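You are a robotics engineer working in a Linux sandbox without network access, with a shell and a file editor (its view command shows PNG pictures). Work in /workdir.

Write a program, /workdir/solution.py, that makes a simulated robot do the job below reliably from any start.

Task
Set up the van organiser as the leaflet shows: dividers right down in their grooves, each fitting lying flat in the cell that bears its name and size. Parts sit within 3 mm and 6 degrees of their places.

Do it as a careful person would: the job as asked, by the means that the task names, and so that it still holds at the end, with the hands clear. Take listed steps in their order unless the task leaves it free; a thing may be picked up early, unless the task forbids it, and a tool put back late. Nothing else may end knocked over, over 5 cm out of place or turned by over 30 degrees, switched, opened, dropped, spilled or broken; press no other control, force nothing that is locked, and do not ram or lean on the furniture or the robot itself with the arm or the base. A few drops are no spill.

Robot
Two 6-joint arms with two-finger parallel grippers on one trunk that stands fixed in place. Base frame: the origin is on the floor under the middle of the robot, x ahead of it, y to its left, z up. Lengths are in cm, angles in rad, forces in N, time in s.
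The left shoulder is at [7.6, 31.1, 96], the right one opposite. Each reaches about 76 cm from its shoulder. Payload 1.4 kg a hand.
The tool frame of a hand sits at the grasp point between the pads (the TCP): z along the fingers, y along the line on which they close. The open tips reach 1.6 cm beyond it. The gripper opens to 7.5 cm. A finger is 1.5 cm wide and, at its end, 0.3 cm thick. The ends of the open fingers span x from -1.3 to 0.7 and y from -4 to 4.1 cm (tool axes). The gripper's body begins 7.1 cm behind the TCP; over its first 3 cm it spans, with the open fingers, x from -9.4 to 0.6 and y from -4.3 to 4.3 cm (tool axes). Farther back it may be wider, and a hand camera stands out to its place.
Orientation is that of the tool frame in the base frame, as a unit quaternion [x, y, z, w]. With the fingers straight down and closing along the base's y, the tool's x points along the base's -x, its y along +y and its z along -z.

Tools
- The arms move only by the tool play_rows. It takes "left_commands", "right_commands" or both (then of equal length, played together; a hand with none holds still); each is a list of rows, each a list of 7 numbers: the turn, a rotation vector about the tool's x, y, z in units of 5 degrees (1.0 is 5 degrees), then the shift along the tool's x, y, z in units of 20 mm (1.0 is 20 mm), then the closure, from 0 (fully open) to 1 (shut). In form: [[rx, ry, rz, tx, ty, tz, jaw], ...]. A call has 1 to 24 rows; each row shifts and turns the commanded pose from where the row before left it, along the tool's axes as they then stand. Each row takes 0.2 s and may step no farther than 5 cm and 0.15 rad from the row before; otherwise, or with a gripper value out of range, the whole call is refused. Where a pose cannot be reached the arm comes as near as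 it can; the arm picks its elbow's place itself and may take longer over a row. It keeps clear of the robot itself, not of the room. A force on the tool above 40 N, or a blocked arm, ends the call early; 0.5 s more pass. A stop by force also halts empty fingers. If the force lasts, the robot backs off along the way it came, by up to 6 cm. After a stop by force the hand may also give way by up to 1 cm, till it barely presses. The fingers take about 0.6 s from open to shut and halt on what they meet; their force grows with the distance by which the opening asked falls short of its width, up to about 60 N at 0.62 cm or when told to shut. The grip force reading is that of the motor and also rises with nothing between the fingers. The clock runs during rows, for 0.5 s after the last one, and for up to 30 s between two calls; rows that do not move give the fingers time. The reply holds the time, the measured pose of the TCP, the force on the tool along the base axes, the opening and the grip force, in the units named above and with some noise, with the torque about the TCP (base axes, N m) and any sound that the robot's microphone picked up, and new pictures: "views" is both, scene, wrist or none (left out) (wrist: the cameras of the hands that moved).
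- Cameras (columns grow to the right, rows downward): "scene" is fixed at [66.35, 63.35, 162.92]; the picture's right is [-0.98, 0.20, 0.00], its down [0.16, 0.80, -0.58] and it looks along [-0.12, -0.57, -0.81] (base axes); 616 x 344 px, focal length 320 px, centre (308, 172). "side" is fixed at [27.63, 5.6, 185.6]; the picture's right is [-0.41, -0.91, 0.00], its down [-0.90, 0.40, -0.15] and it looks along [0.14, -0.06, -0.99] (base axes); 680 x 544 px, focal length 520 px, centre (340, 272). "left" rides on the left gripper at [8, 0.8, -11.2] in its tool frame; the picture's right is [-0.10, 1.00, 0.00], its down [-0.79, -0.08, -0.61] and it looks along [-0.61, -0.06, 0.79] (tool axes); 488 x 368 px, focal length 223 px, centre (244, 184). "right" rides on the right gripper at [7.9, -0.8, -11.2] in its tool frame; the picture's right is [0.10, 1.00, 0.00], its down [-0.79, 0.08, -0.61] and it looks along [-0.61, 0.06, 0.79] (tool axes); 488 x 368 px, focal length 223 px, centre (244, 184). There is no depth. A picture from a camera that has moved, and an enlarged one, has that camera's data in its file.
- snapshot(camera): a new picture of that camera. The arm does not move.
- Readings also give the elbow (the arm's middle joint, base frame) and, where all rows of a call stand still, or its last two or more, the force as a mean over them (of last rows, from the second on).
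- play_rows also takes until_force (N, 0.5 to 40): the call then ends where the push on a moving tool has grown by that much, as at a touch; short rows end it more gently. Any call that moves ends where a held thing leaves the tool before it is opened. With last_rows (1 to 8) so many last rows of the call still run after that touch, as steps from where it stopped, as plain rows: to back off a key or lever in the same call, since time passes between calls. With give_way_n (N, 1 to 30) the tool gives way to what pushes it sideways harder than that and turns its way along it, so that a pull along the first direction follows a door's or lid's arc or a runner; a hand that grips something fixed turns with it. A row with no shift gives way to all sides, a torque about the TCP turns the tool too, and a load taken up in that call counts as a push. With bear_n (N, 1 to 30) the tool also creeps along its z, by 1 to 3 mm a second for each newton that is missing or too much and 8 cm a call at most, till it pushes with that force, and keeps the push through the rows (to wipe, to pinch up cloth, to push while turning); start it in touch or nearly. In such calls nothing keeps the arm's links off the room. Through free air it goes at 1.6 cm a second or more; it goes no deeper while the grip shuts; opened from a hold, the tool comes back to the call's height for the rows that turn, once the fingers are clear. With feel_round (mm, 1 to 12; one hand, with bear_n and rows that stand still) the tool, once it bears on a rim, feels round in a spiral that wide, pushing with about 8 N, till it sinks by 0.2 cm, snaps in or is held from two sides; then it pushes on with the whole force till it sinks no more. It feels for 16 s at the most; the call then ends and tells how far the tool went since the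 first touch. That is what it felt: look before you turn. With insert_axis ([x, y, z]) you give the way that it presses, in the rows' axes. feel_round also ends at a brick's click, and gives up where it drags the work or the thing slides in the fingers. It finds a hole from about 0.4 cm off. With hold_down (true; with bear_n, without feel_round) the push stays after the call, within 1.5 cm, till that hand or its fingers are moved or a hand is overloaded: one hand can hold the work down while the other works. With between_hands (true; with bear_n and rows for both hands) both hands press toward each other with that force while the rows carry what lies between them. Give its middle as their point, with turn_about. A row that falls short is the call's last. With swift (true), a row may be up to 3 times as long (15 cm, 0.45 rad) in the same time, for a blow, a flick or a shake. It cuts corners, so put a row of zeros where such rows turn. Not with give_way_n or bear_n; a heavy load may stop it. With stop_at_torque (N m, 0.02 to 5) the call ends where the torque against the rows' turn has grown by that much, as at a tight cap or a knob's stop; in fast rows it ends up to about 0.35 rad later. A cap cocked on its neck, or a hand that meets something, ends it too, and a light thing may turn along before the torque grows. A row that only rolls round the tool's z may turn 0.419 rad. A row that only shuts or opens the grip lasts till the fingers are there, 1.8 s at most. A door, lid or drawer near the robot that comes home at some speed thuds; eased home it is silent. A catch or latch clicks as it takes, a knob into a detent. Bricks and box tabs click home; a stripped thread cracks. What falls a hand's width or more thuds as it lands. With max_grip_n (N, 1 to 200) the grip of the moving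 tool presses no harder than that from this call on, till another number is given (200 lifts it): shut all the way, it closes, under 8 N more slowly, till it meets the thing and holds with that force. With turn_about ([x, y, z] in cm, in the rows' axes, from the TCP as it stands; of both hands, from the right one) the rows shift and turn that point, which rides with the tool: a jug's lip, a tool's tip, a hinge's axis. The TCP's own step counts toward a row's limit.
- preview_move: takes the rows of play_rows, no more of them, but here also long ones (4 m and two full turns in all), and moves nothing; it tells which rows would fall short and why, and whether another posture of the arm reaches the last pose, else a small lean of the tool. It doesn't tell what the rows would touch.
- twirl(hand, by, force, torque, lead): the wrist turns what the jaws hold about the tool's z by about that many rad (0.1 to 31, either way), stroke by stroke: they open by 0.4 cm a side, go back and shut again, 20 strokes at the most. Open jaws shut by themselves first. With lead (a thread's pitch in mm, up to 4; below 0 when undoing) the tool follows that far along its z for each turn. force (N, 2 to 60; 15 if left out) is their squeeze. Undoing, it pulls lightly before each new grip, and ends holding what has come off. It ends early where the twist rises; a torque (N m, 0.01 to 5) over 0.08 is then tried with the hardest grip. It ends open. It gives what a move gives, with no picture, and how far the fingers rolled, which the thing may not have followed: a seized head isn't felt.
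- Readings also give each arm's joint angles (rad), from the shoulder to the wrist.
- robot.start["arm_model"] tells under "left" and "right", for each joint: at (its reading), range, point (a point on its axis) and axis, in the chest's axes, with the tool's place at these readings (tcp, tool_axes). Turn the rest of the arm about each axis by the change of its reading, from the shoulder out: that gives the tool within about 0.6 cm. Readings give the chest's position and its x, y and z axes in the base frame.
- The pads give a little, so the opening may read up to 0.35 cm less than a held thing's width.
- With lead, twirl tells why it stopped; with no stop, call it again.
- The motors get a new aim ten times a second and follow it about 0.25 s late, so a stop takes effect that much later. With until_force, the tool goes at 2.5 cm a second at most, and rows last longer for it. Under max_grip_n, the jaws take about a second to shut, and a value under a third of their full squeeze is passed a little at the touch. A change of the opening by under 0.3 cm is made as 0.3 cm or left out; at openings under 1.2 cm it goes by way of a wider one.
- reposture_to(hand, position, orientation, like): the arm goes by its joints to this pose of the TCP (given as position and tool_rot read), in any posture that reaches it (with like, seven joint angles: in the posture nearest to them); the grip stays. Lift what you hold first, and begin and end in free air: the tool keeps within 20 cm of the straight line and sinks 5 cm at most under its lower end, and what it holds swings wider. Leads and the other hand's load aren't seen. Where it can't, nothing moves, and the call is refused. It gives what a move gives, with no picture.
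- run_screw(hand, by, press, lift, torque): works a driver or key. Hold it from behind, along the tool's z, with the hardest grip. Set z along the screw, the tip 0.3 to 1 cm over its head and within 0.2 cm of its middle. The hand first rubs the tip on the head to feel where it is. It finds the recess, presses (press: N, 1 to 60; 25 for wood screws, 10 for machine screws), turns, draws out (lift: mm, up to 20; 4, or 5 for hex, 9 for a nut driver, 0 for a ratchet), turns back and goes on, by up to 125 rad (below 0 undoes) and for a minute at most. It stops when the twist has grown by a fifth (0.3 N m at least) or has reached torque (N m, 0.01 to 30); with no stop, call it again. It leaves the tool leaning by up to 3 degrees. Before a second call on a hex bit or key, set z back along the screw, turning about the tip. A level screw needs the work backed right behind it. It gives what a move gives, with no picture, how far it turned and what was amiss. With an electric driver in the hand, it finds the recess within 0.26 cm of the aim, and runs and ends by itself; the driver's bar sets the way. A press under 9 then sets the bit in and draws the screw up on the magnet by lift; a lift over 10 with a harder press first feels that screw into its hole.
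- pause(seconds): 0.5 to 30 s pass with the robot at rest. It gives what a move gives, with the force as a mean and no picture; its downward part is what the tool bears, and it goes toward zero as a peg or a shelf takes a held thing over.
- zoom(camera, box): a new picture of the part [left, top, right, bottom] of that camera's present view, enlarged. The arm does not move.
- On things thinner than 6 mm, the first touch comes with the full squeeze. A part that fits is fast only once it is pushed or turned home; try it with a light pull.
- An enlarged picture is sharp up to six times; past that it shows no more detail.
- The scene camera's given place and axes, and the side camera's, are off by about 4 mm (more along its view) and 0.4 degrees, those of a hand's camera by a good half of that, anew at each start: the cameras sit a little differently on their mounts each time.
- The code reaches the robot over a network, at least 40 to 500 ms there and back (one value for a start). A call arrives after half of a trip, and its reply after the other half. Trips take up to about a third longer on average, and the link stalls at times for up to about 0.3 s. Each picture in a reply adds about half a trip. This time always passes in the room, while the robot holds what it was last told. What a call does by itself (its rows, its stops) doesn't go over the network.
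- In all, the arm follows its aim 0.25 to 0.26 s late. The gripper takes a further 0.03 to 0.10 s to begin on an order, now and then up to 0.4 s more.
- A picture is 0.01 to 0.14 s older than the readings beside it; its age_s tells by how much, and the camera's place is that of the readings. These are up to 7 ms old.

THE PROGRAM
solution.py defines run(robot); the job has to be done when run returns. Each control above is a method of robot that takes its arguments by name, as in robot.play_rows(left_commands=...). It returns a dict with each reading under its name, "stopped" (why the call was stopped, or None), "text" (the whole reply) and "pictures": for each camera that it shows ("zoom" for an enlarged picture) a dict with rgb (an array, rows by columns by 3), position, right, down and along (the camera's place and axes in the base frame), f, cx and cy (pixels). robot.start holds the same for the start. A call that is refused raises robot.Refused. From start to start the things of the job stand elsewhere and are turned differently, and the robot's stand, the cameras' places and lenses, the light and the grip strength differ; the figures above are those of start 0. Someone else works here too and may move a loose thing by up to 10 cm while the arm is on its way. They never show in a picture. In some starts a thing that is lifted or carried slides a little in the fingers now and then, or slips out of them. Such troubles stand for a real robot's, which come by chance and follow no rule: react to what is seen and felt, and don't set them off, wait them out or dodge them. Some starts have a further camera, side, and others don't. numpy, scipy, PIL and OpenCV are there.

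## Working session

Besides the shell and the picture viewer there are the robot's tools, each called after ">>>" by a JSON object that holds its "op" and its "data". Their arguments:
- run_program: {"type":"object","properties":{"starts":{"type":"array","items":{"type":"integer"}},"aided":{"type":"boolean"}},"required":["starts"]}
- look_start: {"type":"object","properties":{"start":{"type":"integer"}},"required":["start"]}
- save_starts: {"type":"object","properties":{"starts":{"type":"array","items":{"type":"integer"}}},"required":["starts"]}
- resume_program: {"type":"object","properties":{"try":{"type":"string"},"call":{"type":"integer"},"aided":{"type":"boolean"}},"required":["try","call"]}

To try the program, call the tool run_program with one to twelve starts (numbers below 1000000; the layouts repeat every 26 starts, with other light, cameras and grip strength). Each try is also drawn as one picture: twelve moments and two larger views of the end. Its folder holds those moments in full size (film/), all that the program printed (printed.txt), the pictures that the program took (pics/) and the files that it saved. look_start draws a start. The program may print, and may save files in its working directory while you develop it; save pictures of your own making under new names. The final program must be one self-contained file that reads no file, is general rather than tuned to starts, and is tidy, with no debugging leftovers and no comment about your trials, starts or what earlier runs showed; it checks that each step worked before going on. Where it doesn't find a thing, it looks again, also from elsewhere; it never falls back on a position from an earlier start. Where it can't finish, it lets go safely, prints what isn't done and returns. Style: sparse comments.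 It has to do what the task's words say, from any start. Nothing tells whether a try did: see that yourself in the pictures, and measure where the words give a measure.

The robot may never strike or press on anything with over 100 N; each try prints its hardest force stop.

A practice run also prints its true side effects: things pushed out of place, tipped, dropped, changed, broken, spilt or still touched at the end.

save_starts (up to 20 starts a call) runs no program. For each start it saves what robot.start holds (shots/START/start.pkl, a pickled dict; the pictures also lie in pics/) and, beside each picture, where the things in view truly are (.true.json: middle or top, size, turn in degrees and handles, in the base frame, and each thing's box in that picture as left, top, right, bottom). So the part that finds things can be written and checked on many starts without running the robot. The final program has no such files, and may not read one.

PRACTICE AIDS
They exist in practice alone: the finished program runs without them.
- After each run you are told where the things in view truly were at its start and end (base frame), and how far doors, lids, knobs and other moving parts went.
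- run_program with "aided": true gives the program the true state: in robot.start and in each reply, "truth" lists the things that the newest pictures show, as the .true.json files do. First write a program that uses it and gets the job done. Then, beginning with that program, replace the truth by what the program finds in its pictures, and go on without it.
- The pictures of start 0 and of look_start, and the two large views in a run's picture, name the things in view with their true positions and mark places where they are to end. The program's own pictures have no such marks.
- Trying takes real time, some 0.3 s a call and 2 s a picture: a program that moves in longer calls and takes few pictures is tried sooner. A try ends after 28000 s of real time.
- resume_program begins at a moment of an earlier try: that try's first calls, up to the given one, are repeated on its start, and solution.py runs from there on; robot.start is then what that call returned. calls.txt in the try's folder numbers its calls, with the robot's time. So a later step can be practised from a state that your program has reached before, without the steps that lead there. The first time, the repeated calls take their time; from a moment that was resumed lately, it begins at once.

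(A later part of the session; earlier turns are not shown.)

```bash
cd /workdir; cat src/c_arm.py src/d_view.py
```

```text
from a_base import *  #DEV

# ---------------------------------------------------------------- one arm

class Calibration:
    """Where the tool truly is for given joint readings, learnt from pictures of the tray."""

    # Base in the tray's frame, camera mount, joint zeros, backlash, sag.
    SPREAD = np.r_[[1.5] * 3, rad([0.4, 0.4, 3]), [0.25] * 3, [rad(0.25)] * 3,
                   [rad(2.5)] * 6, [rad(0.06)] * 6, [rad(0.4)] * 3]
    USUAL = np.r_[np.zeros(18), rad([-0.15, -0.07, -0.01, -0.08, -0.17, -0.13, 0.1, 0.15, 0.4])]

    def __init__(self, side, base, mount):
        self.side, self.base0, self.mount0 = side, base, mount
        self.params = self.USUAL
        self.sights = []
        self.local = None

    @property
    def mount(self):
        return self.mount0 @ twist(self.params[6:12])

    @staticmethod
    def offsets(p, q, lean):
        a = np.sin(np.cumsum(q[..., 1:4], -1) - [0, BEND, 0]) * [0.7, 0.6, 0.3]
        load = np.cumsum(a[..., ::-1], -1)[..., ::-1] - [1.0, 0.7, 0.1]
        return p[..., 12:18] + p[..., 18:24] * lean + (p[..., 24:27] * load) @ np.eye(6)[1:4]

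    def offset(self, q, lean):
        d = self.offsets(self.params, q, lean)
        if self.local:
            d = d + self.local[1] * np.exp(-dot(q - self.local[0], q - self.local[0]) / 0.2)[..., None]
        return d

    def tool(self, q, lean=0):
        return self.base0 @ twist(self.params[:6]) @ forward(q + self.offset(q, lean), self.side)

    def joints(self, T, lean=0):
        q = inverse(inv(self.base0 @ twist(self.params[:6])) @ T, self.side)
        return q - self.offset(q - self.params[12:18], lean)

    def cameras(self, p, q, lean):
        tool = forward(q + self.offsets(p, q, lean), self.side)
        return self.base0 @ twist(p[..., :6]) @ tool @ self.mount0 @ twist(p[..., 6:12])

    def learn(self, q, lean, camera, covariance):
        self.sights.append((q, lean, camera, covariance))
        q, lean, camera, covariance = map(np.array, zip(*self.sights))
        steps = np.r_[np.zeros((1, len(self.SPREAD))), np.diag(self.SPREAD) * 1e-3]
        weight = np.ones(len(q))
        for _ in range(3):
            miss = untwist(inv(camera) @ self.cameras((self.params + steps)[:, None], q, lean))
            J = np.moveaxis(miss[1:] - miss[0], 0, -1) * 1e3
            play = J[..., 12:18] / self.SPREAD[12:18] * rad(0.12)
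            trust = np.linalg.inv(covariance + play @ np.swapaxes(play, 1, 2))
            W = trust * weight[:, None, None]
            H = np.einsum('nia,nij,njb->ab', J, W, J, optimize=True) + np.eye(len(self.SPREAD))
            step = -np.linalg.solve(H, np.einsum('nia,nij,nj->a', J, W, miss[0]) + (self.params - self.USUAL) / self.SPREAD)
            self.params = self.params + step * self.SPREAD
            rest = miss[0] + J @ step
            weight = 1 / (1 + np.einsum('ni,nij,nj->n', rest, trust, rest) / 30)
        self.local = q[-1], -rad(0.12) * play[-1].T @ trust[-1] @ rest[-1]


class Arm:
    """Moves in joint space and leads each joint by as much as its friction holds it back."""

    def __init__(self, robot, name, base):
        self.robot, self.name = robot, name
        self.side = 1 if name == 'left' else -1
        self.closure = 0.0
        self.lag = rad([[-0.3, -2.1, -0.9, -1.3, -1.1, -0.9], [0.3, 1.4, 0.9, 1.15, 1.1, 0.9]])
        self.lean = np.zeros(6)
        self.q = None
        self.read(robot.start)
        self.home, self.aim = self.q, self.q
        mount = inv(forward(self.q, self.side)) @ camera_pose(robot.start['pictures'][name])
        self.model = Calibration(self.side, base, mount)

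    def read(self, reply):
        R = Rotation.from_quat(reply[self.name + '_tool_rot']).as_matrix()
        q = inverse(frame(R, reply[self.name + '_position']), self.side)
        if self.q is not None:
            self.lean = np.clip(self.lean + (q - self.q) / rad(0.25), -1, 1)
        self.q, self.width, self.reply = q, reply[self.name + '_gripper_width'], reply

    @property
    def tool(self):
        return self.model.tool(self.q, self.lean)

    @property
    def shoulder(self):
        return apply(self.model.base0, np.array([[6, 30 * self.side, 96]]))[0]

    def joints(self, T):
        return self.model.joints(T, self.lean)

    def send(self, aims, rest=1, **options):
        """Plays rows through the given joint aims. Returns False if they were cut short."""
        rows, pose = [], forward(self.aim, self.side)
        for aim in np.clip(np.reshape(aims, (-1, 6)), LIMITS[:, 0] + 0.004, LIMITS[:, 1] - 0.004):
            far, turn = gap(pose, forward(aim, self.side))
            count = int(max(far / 4.2, turn / 0.13)) + 1
            for goal in forward(np.linspace(self.aim, aim, count + 1)[1:], self.side):
                d = untwist(inv(pose) @ goal)
                rows.append([*map(float, np.r_[np.degrees(d[3:]) / 5, d[:3] / 2]), self.closure])
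                pose = goal
            self.aim = aim
        rows += [[0.0] * 6 + [self.closure]] * rest
        for i in range(0, len(rows), 24):
            reply = self.robot.play_rows(**{self.name + '_commands': rows[i:i + 24]}, **options)
            self.read(reply)
            if reply['stopped'] or any('out of reach' in key for key in reply):
                dbg('STOP', self.name, reply['stopped'], [k for k in reply if 'reach' in k])  #DBG
                self.aim = self.q
                return False
        return True

    def follow(self, path, free=True, **options):
        """Goes through the joint readings in path, one to a row."""
        path = np.vstack([self.q, path])
        middle, half = self.lag.mean(0), (self.lag[1] - self.lag[0]) / 2
        push = np.clip((self.aim - self.q - middle) / half, -1, 1)
        aims = []
        for a, b in zip(path, path[1:]):
            new = np.clip(push + (b - a) / rad(0.06), -1, 1)
            if not aims and np.abs(new - push).max() > 0.5:
                aims.append(a + middle + half * np.clip(new, np.minimum(push, -0.7), np.maximum(push, 0.7)))
            push = new
            aims.append(b + middle + half * push)
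        done = self.send(aims, **options)
        if done and free:
            lag = self.aim - self.q
            for k, sign in enumerate((-1, 1)):
                went = (sign * (self.q - path[0]) > rad(0.4)) & (sign * push > 0.99)
                self.lag[k] += 0.4 * went * np.clip(lag - self.lag[k], -rad(1), rad(1))
        return done

    def line(self, goal, step=1.0, **options):
        start = self.tool
        far, turn = gap(start, goal)
        count = int(max(far, turn * 20) / step) + 1
        return self.follow(self.joints(between(start, goal, np.arange(1, count + 1) / count)), **options)

    def swing(self, q, **options):
        far, turn = gap(forward(self.q, self.side), forward(q, self.side))
        count = int(max(far / 2.6, turn / 0.09, np.abs(q - self.q).max() / 0.1)) + 3
        t = (1 - np.cos(np.pi * np.arange(1, count + 1) / count)) / 2
        return self.follow(self.q + t[:, None] * (q - self.q), **options)

    def open_to(self, width, rest=2, **options):
        self.closure = float(np.clip(1 - width / 7.5, 0, 1))
        return self.send([], rest, **options)

    def nudge(self, goal, point, slack):
        """One small correction of the tool's point towards goal, by as few joints as will do.

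        slack is the error that does not matter: along x, y, z and about them. Returns the error that was left.
        """
        poses = self.model.tool(self.q + np.r_[np.zeros((1, 6)), np.eye(6) * 1e-4], self.lean)
        miss = np.c_[apply(goal, point[None]) - apply(poses, point[None])[:, 0],
                     rotvec(goal[:3, :3] @ np.swapaxes(poses[:, :3, :3], 1, 2))] / slack
        if np.abs(miss[0]).max() < 1:
            return True
        J = (miss[0] - miss[1:]).T / 1e-4
        sets = np.array(list(itertools.product((0, 1), repeat=6))[1:])
        A = J * sets[:, None]
        At = np.swapaxes(A, 1, 2)
        dq = np.linalg.solve(At @ A + np.eye(6) * 100, (At @ miss[0])[..., None])[..., 0]
        scatter = ((J * rad(0.17)) ** 2).sum(0)
        cost = ((miss[0] - dq @ J.T) ** 2).sum(1) + sets @ (0.6 * scatter + 0.03)
        cost += 1e3 * (joint_room(self.q + dq) < 0.005)
        best = cost.argmin()
        dq, used = dq[best], sets[best] > 0
        band = self.lag.mean(0) + np.outer([-0.4, 0.4], self.lag[1] - self.lag[0])
        lag = np.where(used, dq + np.where(dq > 0, self.lag[1], self.lag[0]), np.clip(self.aim - self.q, *band))
        stuck = used & (np.sign(dq) * (self.aim - self.q - lag) > -rad(0.1))
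        lag = np.where(stuck, self.aim - self.q + np.sign(dq) * rad(0.12), lag)
        self.send([self.q + lag], 0)
        return False

    def settle(self, goal, point=np.zeros(3), slack=(0.1, 0.1, 0.15, 0.03, 0.03, 0.02), tries=10):
        return any(self.nudge(goal, point, np.array(slack)) for _ in range(tries))


def camera_pose(picture):
    U, _, V = np.linalg.svd(np.c_[picture['right'], picture['down'], picture['along']])
    return frame(U @ V, picture['position'])

from c_arm import *  #DEV
from b_things import *  #DEV

# ---------------------------------------------------------------- pictures

def sample(image, uv):
    """Interpolated values of an image at any array of pixel places."""
    places = (np.clip(uv, -9, 9000).reshape(-1, 2) - 0.5).astype(np.float32)
    padded = np.r_[places, np.zeros((1000 - len(places) % 1000, 2), np.float32)].reshape(-1, 1000, 2)
    values = cv2.remap(image, padded, None, cv2.INTER_LINEAR, borderMode=cv2.BORDER_REPLICATE)
    return values.reshape(-1, *image.shape[2:])[:len(places)].reshape(uv.shape[:-1] + image.shape[2:])


def paint(mask, uv, value=1):
    hull = cv2.convexHull(np.round(np.clip(uv - 0.5, -4000, 4000) * 8).astype(np.int32))
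    cv2.fillConvexPoly(mask, hull, value, shift=3)


class View:
    """A picture, the pose of its camera and the pixels that the robot's own hand covers."""

    def __init__(self, picture, pose, mount=None, width=0.0):
        self.rgb = picture['rgb'].astype(np.float32)
        self.f, self.centre = picture['f'], np.array([picture['cx'], picture['cy']])
        self.size = np.array(self.rgb.shape[1::-1])
        self.pose, self.mount = pose, mount
        self.covered = np.zeros(self.rgb.shape[:2], np.float32)
        if mount is not None:
            for side in (1, -1):
                corners = finger_corners(width, side)
                for part in zip(corners, corners[1:]):
                    paint(self.covered, self.project(np.vstack(part), mount))
            body = np.array(list(itertools.product((-10, 1.6), (-5.5, 5.5), (-6.6, -9))))
            paint(self.covered, self.project(body, mount))
            self.covered[int(max(0, self.centre[1] + 0.42 * self.f)):] = 1
            grow = int(self.f * 0.015) * 2 + 1
            self.covered = cv2.dilate(self.covered, np.ones((grow, grow)))

    @property
    def eye(self):
        return self.pose[:3, 3]

    def project(self, points, pose=None):
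        local = apply(inv(self.pose if pose is None else pose), points)
        return local[..., :2] / np.maximum(local[..., 2:], 0.5) * self.f + self.centre

    def shows(self, points, border=3):
        uv = self.project(points)
        inside = ((uv > border) & (uv < self.size - border)).all(-1) & ((points - self.eye) @ self.pose[:3, 2] > 2)
        return inside & (sample(self.covered, uv) < 0.1)

    def rays(self):
        u, v = np.meshgrid(*[(np.arange(n) + 0.5 - c) / self.f for n, c in zip(self.size, self.centre)])
        return np.stack([u, v, 0 * u + 1], -1) @ self.pose[:3, :3].T

    def ground(self, z):
        """Where each pixel's ray meets the level z."""
        return self.eye[:2] + self.rays[..., :2] * (z - self.eye[2]) / np.minimum(self.rays[..., 2:], -1e-3)

    def tint(self):
        """Log of red and of blue over green."""
        level = np.log(cv2.GaussianBlur(self.rgb, (0, 0), max(0.6, self.f / 600)) + 2)
        return level[..., ::2] - level[..., 1:2]

    def grounds(self):
        """For wood, table and tray: how far each pixel lies outside it, and its tint there in this light."""
        top, foot, rim = self.ground(0), self.ground(TABLE[1, 2]), self.ground(RIM)
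        outer = np.outer((-1, 1), (HALF_X, HALF_Y))
        tray = np.minimum(box_distance(top, outer), box_distance(rim, outer))
        board = np.minimum(box_distance(top, BOARD[:, :2]), box_distance(foot, BOARD[:, :2]))
        outside = np.maximum(board, -tray), np.maximum(-board, box_distance(foot, BENCH)), tray
        few = np.s_[2::4, 2::4]
        tint, behind = self.tint[few], (foot[few][..., 0] > 16) & (np.abs(foot[few][..., 1]) < 36)
        zones = [(d[few] < -0.4) & (self.covered[few] < 0.1) for d in outside]
        usual = np.array([[0.16, -0.29], [-0.1, -0.14], [-0.19, 0.24]])
        pure = [tint[zone & ~behind & (norm(tint - c, axis=-1) < 0.16)] for zone, c in zip(zones, usual)]
        share = np.array([len(p) / behind.size for p in pure])
        found = np.array([np.median(p, 0) if len(p) else c for p, c in zip(pure, usual)])
        cast = (share * [1, 1, 0.2]) @ (found - usual) / (share @ [1, 1, 0.2] + 0.005)
        blur = 0.4 * self.f / self.eye[2]
        tints = []
        for zone, c, near in zip(zones, np.where(share[:, None] > 0.04, found, usual + cast), (0.06, 0.045, 0.12)):
            local = c
            for _ in range(4):
                w = np.float32(zone & (norm(tint - local, axis=-1) < near))[..., None]
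                total = cv2.GaussianBlur(np.dstack([w * tint, w]), (0, 0), blur)
                wide = ((w * tint).sum((0, 1)) + 30 * c) / (w.sum() + 30)
                local = (total[..., :2] + 0.02 * wide) / (total[..., 2:] + 0.02)
            tints.append(cv2.resize(np.float32(local), tuple(map(int, self.size))))
        return outside, tints

    def grey(self):
        """From 1 where a pixel is grey to -1 where it is the ground that should be there; 0 where that is unknown."""
        outside, (wood, green, blue) = self.grounds
        unlike = [((self.tint - wood) @ [-0.4, 0.92] - 0.06) / 0.04,
                  ((self.tint - green) @ [0.93, 0.36] - 0.045) / 0.03,
                  ((self.tint - blue) @ [0.5, -0.87] - 0.17) / 0.08]
        grey = np.min([np.where(d < 0.5, u, 1) for d, u in zip(outside, unlike)], 0)
        grey = np.minimum(grey, (self.tint[..., 1] - wood[..., 1] + 0.15) / 0.05).clip(-1, 1)
        known = (box_distance(self.ground(TABLE[1, 2]), BENCH) < -0.3) & (self.covered < 0.1)
        return np.float32(grey * known)

    def blueness(self):
        rgb = cv2.GaussianBlur(self.rgb, (0, 0), 0.7)
        blue = rgb[..., 2] - rgb[..., 0] > 0.2 * rgb[..., 2] + 3
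        return 2 * cv2.morphologyEx(blue.astype(np.float32), cv2.MORPH_CLOSE, np.ones((3, 3))) - 1


def behind_boxes(points, eye, boxes, margin=0.1):
    way = eye - points
    way = np.where(np.abs(way) < 1e-9, 1e-9, way)[..., None, :]
    a = (boxes[:, 0] - margin - points[..., None, :]) / way
    b = (boxes[:, 1] + margin - points[..., None, :]) / way
    enter, leave = np.minimum(a, b).max(-1), np.maximum(a, b).min(-1)
    return ((leave > enter) & (leave > 0) & (enter < 1)).any(-1)


def profiles(image, uv, normal, steps, length=1.5):
    """Pixel values along each normal, averaged along the edge."""
    along = normal[:, ::-1] * [1, -1]
    return sample(image, uv[:, None, None] + steps[:, None, None] * normal[:, None, None]
                  + np.linspace(-length, length, 4)[:, None] * along[:, None, None]).mean(2)


def best_peak(response, gate, steps, reach):
    """The place and the strength of the best peak near the middle of each row."""
    inner = response[:, 1:-1]
    peaks = (inner >= response[:, :-2]) & (inner > response[:, 2:])
    score = np.where(peaks, gate[:, 1:-1], 0) * np.exp(-0.5 * (steps[1:-1] / reach) ** 2)
    i, k = np.arange(len(score)), score.argmax(1) + 1
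    a, b, c = response[i, k - 1], response[i, k], response[i, k + 1]
    return steps[k] + (steps[1] - steps[0]) * np.clip((a - c) / (2 * (a - 2 * b + c) - 1e-9), -1, 1), score.max(1)


# ---------------------------------------------------------------- the tray in a picture

def tray_lines():
    """Points on the printed outlines (kind 0), the rim (1) and the foot (2), with direction and outward side."""
    rows = []

    def add(a, b, kind, out=(0, 0, 0)):
        a, b = np.array(a, float), np.array(b, float)
        count = int(norm(b - a) / (0.5 if kind else 0.35))
        rows.extend(np.r_[a + (b - a) * (i + 0.5) / count, unit(b - a), out, kind] for i in range(count))

    for row, (y, half), s in itertools.product((1, -1), CELLS.values(), (1, -1)):
        x, y, z = row * ROW, row * y, FLOOR + 0.02
        add((x + s * 3.974, y - half + 0.35, z), (x + s * 3.974, y + half - 0.35, z), 0)
        add((x - 3.62, y + s * half, z), (x + 3.62, y + s * half, z), 0)
    for s, (z, kind) in itertools.product((1, -1), ((RIM - 0.015, 1), (0.04, 2))):
        add((s * HALF_X, -HALF_Y, z), (s * HALF_X, HALF_Y, z), kind, (s, 0, 0))
        add((-HALF_X, s * HALF_Y, z), (HALF_X, s * HALF_Y, z), kind, (0, s, 0))
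    rows = np.array(rows)
    return rows[:, :3], rows[:, 3:6], rows[:, 6:9], rows[:, 9]


TRAY_POINTS, TRAY_ALONG, TRAY_OUT, TRAY_KIND = tray_lines()


def tray_outline(eye):
    facing = dot(unit(eye - TRAY_POINTS), TRAY_OUT)
    return ((TRAY_KIND == 1) & (facing < -0.02)) | ((TRAY_KIND == 2) & (facing > 0.02))


def rough_tray(views):
    """The blue rectangle in views posed in the base frame: the tray's pose and how well it matched."""
    x, y = np.meshgrid(np.arange(10, 100, 0.5), np.arange(-65, 65, 0.5), indexing='ij')
    points = np.stack([x, y, 0 * x + TRAY_HEIGHT + RIM / 2], -1)
    seen = [v.shows(points) * (1 if v.mount is None else 0.3) for v in views]
    blue = sum(w * sample(v.blueness(), v.project(points)) for v, w in zip(views, seen)) / (sum(seen) + 0.1)
    best = (-1, None)
    for yaw in rad(np.arange(-30, 31, 2)):
        u, v = np.meshgrid(*[np.arange(-28, 28.1, 0.5)] * 2, indexing='ij')
        out = box_distance(np.stack([u, v], -1) @ rot(EZ * yaw)[:2, :2], np.outer((-1, 1), (HALF_X, HALF_Y)))
        kernel = np.where(out < 0, 1.0, -1.0 * (out < 5))
        match = cv2.filter2D(blue, -1, kernel / np.abs(kernel).sum(), borderType=cv2.BORDER_CONSTANT)
        i = np.unravel_index(match.argmax(), match.shape)
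        if match[i] > best[0]:
            best = match[i], flat(x[i], y[i], TRAY_HEIGHT, yaw)
    return best[1], best[0]


def search_tray(view, rng):
    """Moves the view's pose, by some centimetres and degrees, till the tray's outline fits roughly."""
    blue = cv2.GaussianBlur(view.blueness() * (1 - view.covered), (0, 0), 2)
    blue[[0, -1]], blue[:, [0, -1]] = 0, 0
    edge = tray_outline(view.eye)
    points = np.r_[(TRAY_POINTS - 0.7 * TRAY_OUT)[edge], (TRAY_POINTS + 0.7 * TRAY_OUT)[edge]]
    sign = np.repeat([1, -1], edge.sum())
    spread = np.r_[1.2, 1.2, 1.0, 0.07, 0.07, 0.07]
    mean, covariance = np.zeros(6), np.diag(spread ** 2)
    for _ in range(10):
        guesses = rng.multivariate_normal(mean, covariance, 1000)
        score = sample(blue, view.project(points, view.pose @ twist(guesses))) @ sign
        elite = guesses[np.argsort(1.5 * dot(guesses, guesses / spread ** 2) - score)[:80]]
        mean, covariance = elite.mean(0), np.cov(elite.T) * 1.4
    view.pose = view.pose @ twist(mean)


def fit_tray(view, boxes=WALLS, reaches=(7, 4, 2, 2)):
    """Refines the view's pose on the tray's lines. Returns its covariance, or None if the lines are not there."""
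    bright = view.rgb @ np.float32([0.7, 0.3, 0])
    warm = view.rgb @ np.float32([1, 0, -1])
    start = view.pose
    for reach in reaches:
        use = np.where(TRAY_KIND == 0, ~behind_boxes(TRAY_POINTS, view.eye, boxes, 0.15), tray_outline(view.eye))
        use &= view.shows(TRAY_POINTS, 4)
        if use.sum() < 40:
            break
        points, printed = TRAY_POINTS[use], TRAY_KIND[use] == 0
        uv = view.project(points)
        normal = unit(view.project(points + 0.01 * TRAY_ALONG[use]) - uv)[:, ::-1] * [-1, 1]
        normal *= np.where(dot(view.project(points + 0.01 * TRAY_OUT[use]) - uv, normal) < 0, -1, 1)[:, None]
        w = int(max(3, round(0.24 * view.f / np.median(norm(points - view.eye, axis=1)))))
        steps = np.arange(-2 * reach - w - 1, 2 * reach + w + 2) * 0.5
        a = gaussian_filter1d(profiles(bright, uv, normal, steps), w / 3)
        b = gaussian_filter1d(profiles(warm, uv, normal, steps), 1.2)
        rise = b[:, w + 2:len(steps) - w + 2] - b[:, w - 2:len(steps) - w - 2]
        line = a[:, w:-w] - (a[:, :-2 * w] + a[:, 2 * w:]) / 2
        gate = a[:, w:-w] - np.maximum(a[:, :-2 * w], a[:, 2 * w:])
        shift, strength = best_peak(np.where(printed[:, None], line, rise), np.where(printed[:, None], gate, rise),
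                                    steps[w:-w], reach)
        found = uv + shift[:, None] * normal
        for _ in range(4):
            local = apply(inv(view.pose), points)
            miss = dot(found - view.project(points), normal)
            g = view.f / local[:, 2:] * np.c_[normal, -dot(normal, local[:, :2]) / local[:, 2]]
            J = np.c_[-g, np.cross(g, local)]
            weight = (strength > 8) * np.where(printed, 1, 0.5) / (1 + (miss / (0.2 * reach)) ** 2) ** 2
            H = J.T @ (J * weight[:, None]) + np.diag([1, 1, 1, 300, 300, 300])
            view.pose = view.pose @ twist(np.linalg.solve(H, J.T @ (weight * miss)))
    else:
        good = (strength > 8) & (np.abs(miss) < 0.5)
        view.quality = np.array([good[printed].sum(), printed.sum(), good.sum(), len(good)])  #DBG
        if good[printed].sum() > max(30, 0.5 * printed.sum()):
            return np.linalg.inv(H) * weight.sum() / 30 * 0.2 ** 2 + np.diag([0.01] * 3 + [0.0005] * 3) ** 2
    view.pose = start
    return None
```

```bash
cd /workdir; cat src/e_find.py src/f_plan.py src/g_job.py
```

```text
from d_view import *  #DEV

# ---------------------------------------------------------------- finding things

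CELL = 0.25
MAP_X, MAP_Y = np.meshgrid(np.arange(-26, 40, CELL), np.arange(-60, 54, CELL), indexing='ij')


def ground_height(x, y):
    xy = np.stack([x, y], -1)
    board = TABLE[1, 2] * np.clip(box_distance(xy, BOARD[:, :2]) / 3 + 0.3, 0, 1)
    return np.where((np.abs(x) < HALF_X) & (np.abs(y) < HALF_Y), FLOOR, board)


def from_above(views, images, z):
    """The images' mean on the map, at height z; near and steep views count most."""
    points = np.stack([MAP_X, MAP_Y, 0 * MAP_X + z], -1)
    total, count = 0, 0
    for view, image in zip(views, images):
        way = view.eye - points
        value = sample(image, view.project(points))
        weight = view.shows(points) * (value != 0) * (unit(way)[..., 2] ** 2 * 30 / norm(way, axis=-1)) ** 2
        total, count = total + weight * value, count + weight
    return np.float32(total / (count + 0.01))


def stencil(solids, size):
    """The solids round the origin, seen from above on the map's grid."""
    x, y = np.meshgrid(*[np.arange(-size, size + 0.01, CELL)] * 2, indexing='ij')
    points = np.c_[x.ravel(), y.ravel(), 0 * x.ravel()]
    return np.min([s.distance(points) for s in solids], 0).reshape(x.shape)


def best_match(image, kernels):
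    """For each cell of the map, the best response to any of the kernels, and which that is."""
    responses = np.array([cv2.filter2D(image, -1, k * CELL ** 2, borderType=cv2.BORDER_CONSTANT) for k in kernels])
    return responses.max(0), responses.argmax(0)


def find_leaflet(views):
    """The pose of the middle of the leaflet's front foot, or None."""
    image = from_above(views, [v.grey for v in views], TABLE[1, 2])
    yaws, kernels = rad(np.arange(-16, 17, 1.0)), []
    for yaw in yaws:
        u, v = np.meshgrid(np.arange(-11, 11.01, CELL), np.arange(-26, 26.01, CELL), indexing='ij')
        d = box_distance(np.stack([u, v], -1) @ rot(EZ * yaw)[:2, :2], np.array([[0, -21.5], [30, 21.5]]))
        kernels.append(np.where(d < 0, 1.0, -1.0) * (np.abs(d) < 1.2) * (u * np.cos(yaw) + v * np.sin(yaw) < 4))
    score, which = best_match(image, kernels)
    i = np.unravel_index(np.where(MAP_X > BOARD[1, 0], score, -1).argmax(), score.shape)
    dbg('leaflet', score[i], MAP_X[i], MAP_Y[i], np.degrees(yaws[which[i]]))  #DBG
    return flat(MAP_X[i], MAP_Y[i], TABLE[1, 2], yaws[which[i]]) if score[i] > 40 else None


def leaflet_solids(foot):
    lean = rad(20)
    face = foot @ frame(rot(EY * lean)) @ flat(1.2, 0, 15.5)
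    return [Solid(face, (1.5, 21.9, 16)), Solid(foot @ flat(13, 0, 5), (9, 21.9, 5))]


def silhouette(view, solids):
    mask = np.zeros(view.covered.shape, np.float32)
    for solid in solids:
        points = solid.outline()
        if ((points - view.eye) @ view.pose[:3, 2] > 1).all():
            paint(mask, view.project(points))
    return mask


def edges_in_view(view, edges, others):
    points, along, out, kind = edges
    use = view.shows(points)
    near = [s for s in others if s.bounds[1, 2] > points[:, 2].min() and box_distance(points.mean(0), s.bounds) < 14]
    if near:
        use &= ~ray_meets_any(near, points, view.eye)
    points, uv = points[use], view.project(points[use])
    normal = unit(view.project(points + 0.01 * along[use]) - uv)[:, ::-1] * [-1, 1]
    normal *= np.where(dot(view.project(points + 0.01 * out[use]) - uv, normal) < 0, -1, 1)[:, None]
    return points, uv, normal, kind[use]


def ray_meets_any(solids, points, eye):
    """Whether the box round any of the solids hides each point."""
    return np.any([behind_boxes(apply(inv(s.pose), points), apply(inv(s.pose), eye[None])[0],
                                np.outer((-1, 1), s.half)[None], 0.04) for s in solids], 0)


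def by_colour(view, image, uv, normal, kind, reach):
    """Where along each normal the part's colour ends, in pixels, and how sure that is."""
    steps = np.linspace(-reach, reach, 25)
    total = np.cumsum(profiles(image, uv, normal, steps, 1.0), 1) / 12
    top = total.max(1)
    sure = np.minimum(top, top - total[:, -1]).clip(0, 0.3) / 0.3
    return steps[total.argmax(1)] + reach / 24, (kind == 0) * sure


def by_contrast(view, image, uv, normal, kind, reach):
    """Where along each normal the sharpest edge or dark line lies, in pixels, and how sure that is."""
    steps = np.arange(-int(2 * reach) - 5, int(2 * reach) + 6) * 0.5
    level = gaussian_filter1d(np.log(profiles(view.rgb, uv, normal, steps, 3.0) + 8), 1.3, axis=1)
    bright = level.mean(-1)
    step = level[:, 6:-2] - level[:, 2:-6]
    step = np.abs(step.mean(-1)) + 1.5 * norm(step - step.mean(-1, keepdims=True), axis=-1)
    line = (bright[:, :-8] + bright[:, 8:]) / 2 - bright[:, 4:-4]
    dark = np.minimum(bright[:, :-8], bright[:, 8:]) - bright[:, 4:-4]
    is_line = (kind == 2)[:, None]
    shift, strength = best_peak(np.where(is_line, line, step), np.where(is_line, 2 * dark, step), steps[4:-4], reach)
    return shift, (strength / 0.1).clip(0, 1) ** 2


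def fit_part(part, pose, views, others, stages, prior, spread):
    """Moves a part's pose till its edges meet those in the views.

    stages are pairs of a way to find edges and how far it looks; spread is the doubt of the prior, in its own axes.
    Returns the pose and the share of the edges that were met.
    """
    share = 0.0
    for measure, reach in stages:
        found = []
        for view in views:
            points, uv, normal, kind = edges_in_view(view, part.edges(pose, view.eye), others)
            if len(points) > 5:
                scale = view.f / ((points - view.eye) @ view.pose[:3, 2]).mean()
                shift, sure = measure(view, part.colour(view), uv, normal, kind, max(reach * scale, 1.5))
                used = (kind == 0) | (measure is by_contrast)
                found.append((view, apply(inv(pose), points), uv + shift[:, None] * normal, normal, sure, scale, used))
        for _ in range(4):
            H = np.diag(1 / spread ** 2)
            b = -H @ untwist(inv(prior) @ pose)
            met, count = 0, 0
            for view, local, uv, normal, sure, scale, used in found:
                seen = apply(inv(view.pose) @ pose, local)
                miss = dot(uv - view.project(apply(pose, local)), normal) / scale
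                g = view.f / scale / seen[:, 2:] * np.c_[normal, -dot(normal, seen[:, :2]) / seen[:, 2]]
                g = g @ view.pose[:3, :3].T @ pose[:3, :3]
                J = np.c_[g, np.cross(local, g)]
                weight = sure / (1 + (miss / (0.4 * reach)) ** 2) ** 2 / (0.6 * reach + 0.3 / scale) ** 2
                H, b = H + J.T @ (J * weight[:, None]), b + J.T @ (weight * miss)
                met, count = met + (sure * (np.abs(miss) < 0.35 * reach)).sum(), count + used.sum()
            pose, share = pose @ twist(np.linalg.solve(H, b)), met / max(count, 25)
    return pose, share


ROUGH = [(by_colour, reach) for reach in (1.1, 1.0, 0.8, 0.6, 0.5)]
FINE = [(by_contrast, reach) for reach in (0.35, 0.3, 0.2, 0.15, 0.1)]
LOOSE = np.array([1.5, 1.5, 0.4, 0.2, 0.2, 0.4])


def cover(part, pose, views, others):
    """How much of the part's colour lies inside its outline, less what does not, in square centimetres."""
    total, count = 0, 0.02
    for view in views:
        mask = silhouette(view, part.solids(pose))
        near = [s for s in others if s.bounds[1, 2] > pose[2, 3] and box_distance(pose[:3, 3], s.bounds) < 12]
        way = view.eye - pose[:3, 3]
        front = [s for s in near if dot(np.clip(pose[:3, 3], *s.bounds)[:2] - pose[:2, 3], way[:2]) > 0]
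        image = part.colour(view) * (1 - silhouette(view, front))
        seen = (mask * (image != 0)).sum() / (mask.sum() + 1)
        if seen > 0.5:
            weight = (seen * unit(way)[2]) ** 4 * (30 / norm(way)) ** 2
            depth = -way @ view.pose[:3, 2]
            total, count = total + weight * (mask * image).sum() / seen * (depth / view.f) ** 2 * depth / norm(way), count + weight
    return total / count


def find_fittings(parts, views, others):
    """Poses for those of the parts that show in the views and are none of the other solids."""
    thin = [np.ones((int(0.45 * v.f / v.eye[2]) + 1,) * 2) for v in views]
    standing = [s for s in others if s.bounds[1, 2] > FLOOR + 0.05]
    images = [cv2.morphologyEx(v.grey, cv2.MORPH_OPEN, k) * (1 - silhouette(v, standing)) for v, k in zip(views, thin)]
    ground = ground_height(MAP_X, MAP_Y)
    image = from_above(views, images, ground + 1.1) - 0.1
    yaws = rad(np.arange(0, 360, 12))
    matches = []
    for part in parts:
        shapes = [stencil(part.solids(flat(0, 0, 0, yaw) @ flat(*-part.middle)), 5.5) for yaw in yaws]
        matches.append(best_match(image, [np.float32(d < -0.1) for d in shapes]))
    peak = np.max([score / area(part) ** 0.5 for part, (score, _) in zip(parts, matches)], 0)
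    spots = []
    while len(spots) < 11 and peak.max() > 0.7:
        i = np.unravel_index(peak.argmax(), peak.shape)
        apart = np.hypot(MAP_X - MAP_X[i], MAP_Y - MAP_Y[i])
        near = sorted(views, key=lambda v: norm(v.eye[:2] - [MAP_X[i], MAP_Y[i]]))
        near = [v for v in near if v.shows(np.array([[MAP_X[i], MAP_Y[i], 1.0]]), 10)[0]][:4]
        options = []
        for part, (score, which) in zip(parts, matches):
            j = np.unravel_index(np.where(apart < 2.6, score, -99).argmax(), score.shape)
            pose = flat(MAP_X[j], MAP_Y[j], ground[j] + part.radius, yaws[which[j]]) @ flat(*-part.middle)
            if score[j] / area(part) ** 0.5 > 0.55 * peak[i]:
                pose, _ = fit_part(part, pose, near, standing, ROUGH, pose, LOOSE)
                options.append((cover(part, pose, near, standing), pose))
            else:
                options.append((-9, pose))
        spots.append(options)
        best = max(range(len(parts)), key=lambda k: options[k][0])
        cells = np.c_[MAP_X[apart < 9], MAP_Y[apart < 9], 0 * apart[apart < 9] + options[best][1][2, 3]]
        taken = np.min([s.distance(cells) for s in parts[best].solids(options[best][1])], 0) < 0.9
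        peak[apart < 9] *= ~taken
        peak[apart < 3] = 0
    if not spots:
        return {}
    scores = np.array([[score for score, _ in options] for options in spots])
    dbg('spots', np.c_[[o[0][1][:2, 3] for o in spots], scores].round(1))  #DBG
    worth = scores - 0.25 * np.array([area(part) for part in parts])
    pairs = zip(*linear_sum_assignment(-worth.clip(0)))
    return {parts[k]: spots[i][k][1] for i, k in pairs if worth[i, k] > 0}


def area(part):
    return 2 * part.radius * (len(part.arms) * part.reach - (len(part.arms) - 2) * part.radius)

from b_things import *  #DEV

# ---------------------------------------------------------------- planning

LIFT = 5.0


def grasp_costs(arm, grasps, pose, solids):
    """The cost of each grasp on a part at this pose; infinite where the hand can't be there."""
    tools = pose @ grasps.pose
    back = moved(tools, 2.0 * grasps.away @ pose[:3, :3].T)
    room = joint_room(arm.joints(tools))
    cost = np.full(len(tools), np.inf)
    ok = np.nonzero(room > 0.05)[0]
    if len(ok):
        room[ok] = np.minimum(room[ok], joint_room(arm.joints(moved(tools[ok], EZ * (LIFT + 0.5)))))
        ok = ok[room[ok] > 0.05]
        free = clearance(solids, tools[ok], hand_balls(grasps.width[ok] + PLAY, arm.side), 1.0)
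        ok, free = ok[free > 0], free[free > 0]
        free = np.minimum(free, clearance(solids, back[ok], hand_balls(grasps.width[ok] + PLAY, arm.side), 1.0))
        cost[ok] = np.where(free > 0, 5 * np.exp(-np.abs(free) / 0.2) + 3 * np.exp(-room[ok] / 0.09), np.inf)
    return cost


def in_tray(pose):
    return abs(pose[0, 3]) < HALF_X and abs(pose[1, 3]) < HALF_Y


class Move:
    def __init__(self, cost=np.inf, arm=None, grasp=None, place=None, final=True):
        self.cost, self.arm, self.grasp, self.place, self.final = cost, arm, grasp, place, final


def cheapest(cost, count):
    best = np.argsort(cost)[:count]
    return best[np.isfinite(cost[best])]


def plan_move(arms, part, target, solids, stages, avoid=lambda arm, grasps: 0):
    """The next move of a part: to its target if one grasp will do, else to the best of the stages on the way."""
    g = part.grasps
    first = {arm: g.cost + avoid(arm, g) + grasp_costs(arm, g, part.pose, solids) for arm in arms}
    last = {arm: g.cost + grasp_costs(arm, g, target, solids) for arm in arms}
    best = Move()
    for arm, turn in itertools.product(arms, part.turns):
        i = cheapest(first[arm], 8000 // len(part.turns))
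        cost = first[arm][i] + grasp_costs(arm, g[i], target @ turn, solids)
        if len(i) and cost.min() < best.cost:
            best = Move(cost.min(), arm, g[i[cost.argmin()]], target @ turn)
    if best.cost < 4.5:
        return best
    picks = {arm: varied(g, first[arm]) for arm in arms}
    puts = {arm: varied(g, last[arm]) for arm in arms}
    for stage in stages():
        def options(choice, costs):
            for arm, turn in itertools.product(arms, part.turns):
                i = choice[arm]
                if len(i):
                    cost = costs[arm][i] + grasp_costs(arm, g[i], stage @ turn, solids)
                    yield Move(cost.min(), arm, g[i[cost.argmin()]], stage @ turn, False)

        move = min(options(picks, first), key=lambda m: m.cost, default=Move())
        if move.cost + 2 < best.cost:
            move.cost += 1 + min([30] + [m.cost for m in options(puts, last)])
            best = min(best, move, key=lambda m: m.cost)
    return best


def varied(grasps, cost, count=40):
    """Cheap grasps that differ from one another."""
    chosen, cost = [], cost.copy()
    while len(chosen) < count and np.isfinite(cost.min()):
        i = cost.argmin()
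        chosen.append(i)
        unlike = norm(grasps.pose[:, :3, :3] - grasps.pose[i, :3, :3], axis=(1, 2))
        cost += 1.5 * np.exp(-unlike / 0.4)
        cost[i] = np.inf
    return np.array(chosen, int)


def free_places(part, solids, arms, rng, count=70):
    """Places where a fitting can lie for a while, those that both hands reach well first."""
    x, y = grid(np.arange(-14.5, 8, 1.0), np.arange(-38, 39, 1.0))
    outside = (np.abs(x) > HALF_X + 2) | (np.abs(y) > HALF_Y + 2)
    spots = np.c_[x, y, 0 * x][outside]
    cells = np.array([[-ROW, -y, FLOOR] for y, _ in CELLS.values()])
    spots = np.r_[spots[rng.integers(len(spots), size=1500)], np.repeat(cells, 25, 0)]
    R = rot(np.outer(rng.integers(24, size=len(spots)) * np.pi / 12, EZ))
    poses = frame(R, spots + EZ * part.radius - R @ part.middle)
    standing = [s for s in solids if s.bounds[1, 2] > FLOOR + 0.05]
    room = clearance(standing, poses, part.balls)
    poses = poses[(room > 0.6) & (poses[:, 0, 3] > BOARD[0, 0] + 1.8)]
    far = np.max([norm(poses[:, :2, 3] - arm.shoulder[:2], axis=1) for arm in arms], 0)
    near = np.min([norm(poses[:, :2, 3] - arm.shoulder[:2], axis=1) for arm in arms], 0)
    order = np.argsort(np.where(np.arange(len(far)) % 3, far, near + 15) + rng.normal(0, 4, len(far)))
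    return poses[order[:count]]


def viewpoint(arm, point, distance, solids, unlike=()):
    """Joints from which the camera looks down on a point, if possible from another side than the eyes in unlike."""
    slant, side, roll, ahead = grid(rad(np.arange(4, 62, 8)), rad(np.arange(0, 360, 30)), rad(np.arange(0, 360, 20)),
                                    (0.25, 0.42))
    way = np.c_[np.sin(slant) * np.cos(side), np.sin(slant) * np.sin(side), np.cos(slant)]
    R = rot(np.cross(EZ, way) * (slant / np.sin(slant))[:, None]) @ rot(np.outer(roll, EZ)) @ DOWN
    tools = frame(R @ rot(np.outer(-ahead, EX)), point + distance * way) @ inv(arm.model.mount)
    q = arm.joints(tools)
    cost = 3 * slant ** 2 + 0.1 * norm(q - arm.q, axis=1) + 0.6 * (1 + tools[:, 2, 2]) - ahead + 0.1 * q[:, 5] ** 2
    cost += sum(1.5 * np.exp(-(norm(way - unit(eye - point), axis=1) / 0.4) ** 2) for eye in unlike)
    ok = cheapest(np.where(joint_room(q) > 0.08, cost, np.inf), 900)
    ok = ok[clearance(solids, tools[ok], hand_balls(7.5, arm.side), 3.0) > 2.9] if len(ok) else ok
    return q[ok[0]] if len(ok) else None


def route(arm, goal, solids, balls):
    """Joint poses by way of which the hand and its load get to the goal with room to spare."""
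    def room(stops):
        path = np.vstack([np.linspace(a, b, 25) for a, b in zip(stops, stops[1:])])
        return clearance(solids, arm.model.tool(path), balls, 2.5)

    ends = room([arm.q, goal])
    needed = min(ends[0], ends[-1]) - 0.25
    best = ends.min(), [goal]
    tools = arm.model.tool(np.array([arm.q, goal]))
    for up, back in ((3, 0), (6, 0), (4, 6), (8, 6), (10, 0), (10, 12), (5, 14), (14, 8)):
        if best[0] > needed:
            break
        inward = unit((arm.shoulder - tools[:, :3, 3]) * [1, 1, 0])
        via = np.clip(arm.joints(moved(tools, EZ * up + back * inward)), LIMITS[:, 0] + 0.08, LIMITS[:, 1] - 0.08)
        for stops in ([via[0], goal], [via[1], goal], [*via, goal]):
            least = room([arm.q, *stops]).min()
            if least > best[0] + 0.05:
                best = least, stops
    if best[0] < min(needed, 0.2):
        raise Trouble('no free way for the hand')
    return best[1]

from d_view import *  #DEV
from f_plan import *  #DEV

# ---------------------------------------------------------------- the job

class Bench:
    """The two arms, what they have seen and how they get about."""

    def __init__(self, robot):
        self.robot, self.rng = robot, np.random.default_rng(0)
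        pictures = robot.start['pictures']
        tray, _ = rough_tray([View(p, camera_pose(p)) for name, p in pictures.items() if name in ('scene', 'side')])
        self.arms = [Arm(robot, name, inv(tray)) for name in ('left', 'right')]
        self.fittings = [Fitting(kind, size) for size in (22, 15) for kind in CELLS]
        self.dividers = []
        self.fixed = [Solid.upright(box) for box in (*WALLS, BOARD, TABLE, RACK, [[-10, -18, 0], [10, 18, FLOOR]])]
        self.unseen = [Solid.upright([[-22, -56, 0], [24, 50, 5]])]
        self.leaflet = [Solid.upright([[18, -40, 0], [45, 40, 30]])]
        self.busy = None

    def solids(self, but=None):
        parts = [p for p in self.fittings + self.dividers if p is not but and p.pose is not None]
        return self.fixed + self.unseen + self.leaflet + [s for p in parts for s in p.solids(p.pose)]

    def park(self, arm):
        goal = inverse(frame(DOWN, (23, 48 * arm.side, 100)), arm.side)
        if np.abs(goal - arm.q).max() > 0.1:
            self.travel(arm, goal)

    def use(self, arm):
        if self.busy is not arm:
            self.park(self.arms[arm is self.arms[0]])
            self.busy = arm

    def travel(self, arm, goal, load=None):
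        balls = hand_balls(max(arm.width, 7.5 * (1 - arm.closure)), arm.side)
        if load:
            part, grip = load
            balls = np.r_[balls, np.c_[apply(grip, part.balls[:, :3]), part.balls[:, 3]]]
        for q in route(arm, goal, self.solids(load and load[0]), balls):
            if not arm.swing(q):
                raise Trouble('the arm was stopped on its way')

    def look(self, arm):
        """A picture from the hand. Where it shows the tray, that also corrects the arm's model."""
        arm.send([], 1, views='wrist')
        model = arm.model
        view = View(arm.reply['pictures'][arm.name], arm.tool @ model.mount, model.mount, arm.width)
        guess = view.pose
        boxes = np.r_[WALLS, [s.bounds for p in self.fittings + self.dividers if p.pose is not None and in_tray(p.pose)
                              for s in p.solids(p.pose)] or WALLS[:1]]
        covariance = fit_tray(view, boxes) if model.sights else None
        for _ in range(3 * (len(model.sights) < 4)):
            if covariance is None:
                view.pose = guess
                search_tray(view, self.rng)
                covariance = fit_tray(view, boxes)
        view.on_tray = covariance is not None
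        if view.on_tray:
            dbg('   look', arm.name, ((view.pose @ inv(model.mount))[:3, 3] - arm.tool[:3, 3]) * 10, view.quality)  #DBG
            model.learn(arm.q, arm.lean, view.pose, covariance)
        view.pose = arm.tool @ model.mount
        view.picture = arm.reply['pictures'][arm.name]; view.truth = arm.reply.get('truth'); view.width = arm.width  #DBG
        return view

    def enlarge(self, arm, view, point, radius):
        """A sharper picture of the surroundings of a point, from where the view was taken."""
        half = np.minimum(view.size / 2, radius * view.f / norm(point - view.eye) * view.size / view.size[1])
        middle = np.clip(view.project(point[None])[0], half, view.size - half)
        reply = self.robot.zoom(camera=arm.name, box=[int(round(v)) for v in np.r_[middle - half, middle + half]])
        close = View(reply['pictures']['zoom'], view.pose, view.mount, arm.width)
        close.picture = reply['pictures']['zoom']; close.truth = view.truth; close.width = arm.width  #DBG
        return close

    def calibrate(self, arm):
        """Looks at the tray from several sides till the arm's model is good."""
        self.use(arm)
        eyes = []
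        for x, y, distance in ((-3, 3, 33), (-4, 8, 26), (0, -2, 28), (-5, 9, 22), (2, 6, 24), (-4, 2, 22), (0, 0, 32),
                               (-5, 12, 30), (-5, -4, 30), (0, 8, 28)):
            q = viewpoint(arm, np.array([x, y * arm.side, 0.0]), distance, self.solids(), eyes)
            if q is not None and len(arm.model.sights) < 6:
                self.travel(arm, q)
                eyes.append(self.look(arm).eye)
        if len(arm.model.sights) < 4:
            raise Trouble('the tray was not found')

    def sweep(self, arm, earlier=()):
        """Pictures of this arm's half of the bench."""
        self.use(arm)
        views = []
        for x, y in ((-13, 10), (-11, 35), (12, 36), (13, 22), (-2, 46), (15, 0)):
            q = viewpoint(arm, np.array([x, y * arm.side, 0.0]), 31, self.solids(), [v.eye for v in earlier])
            if q is not None:
                self.travel(arm, q)
                views.append(self.look(arm))
        return views
```

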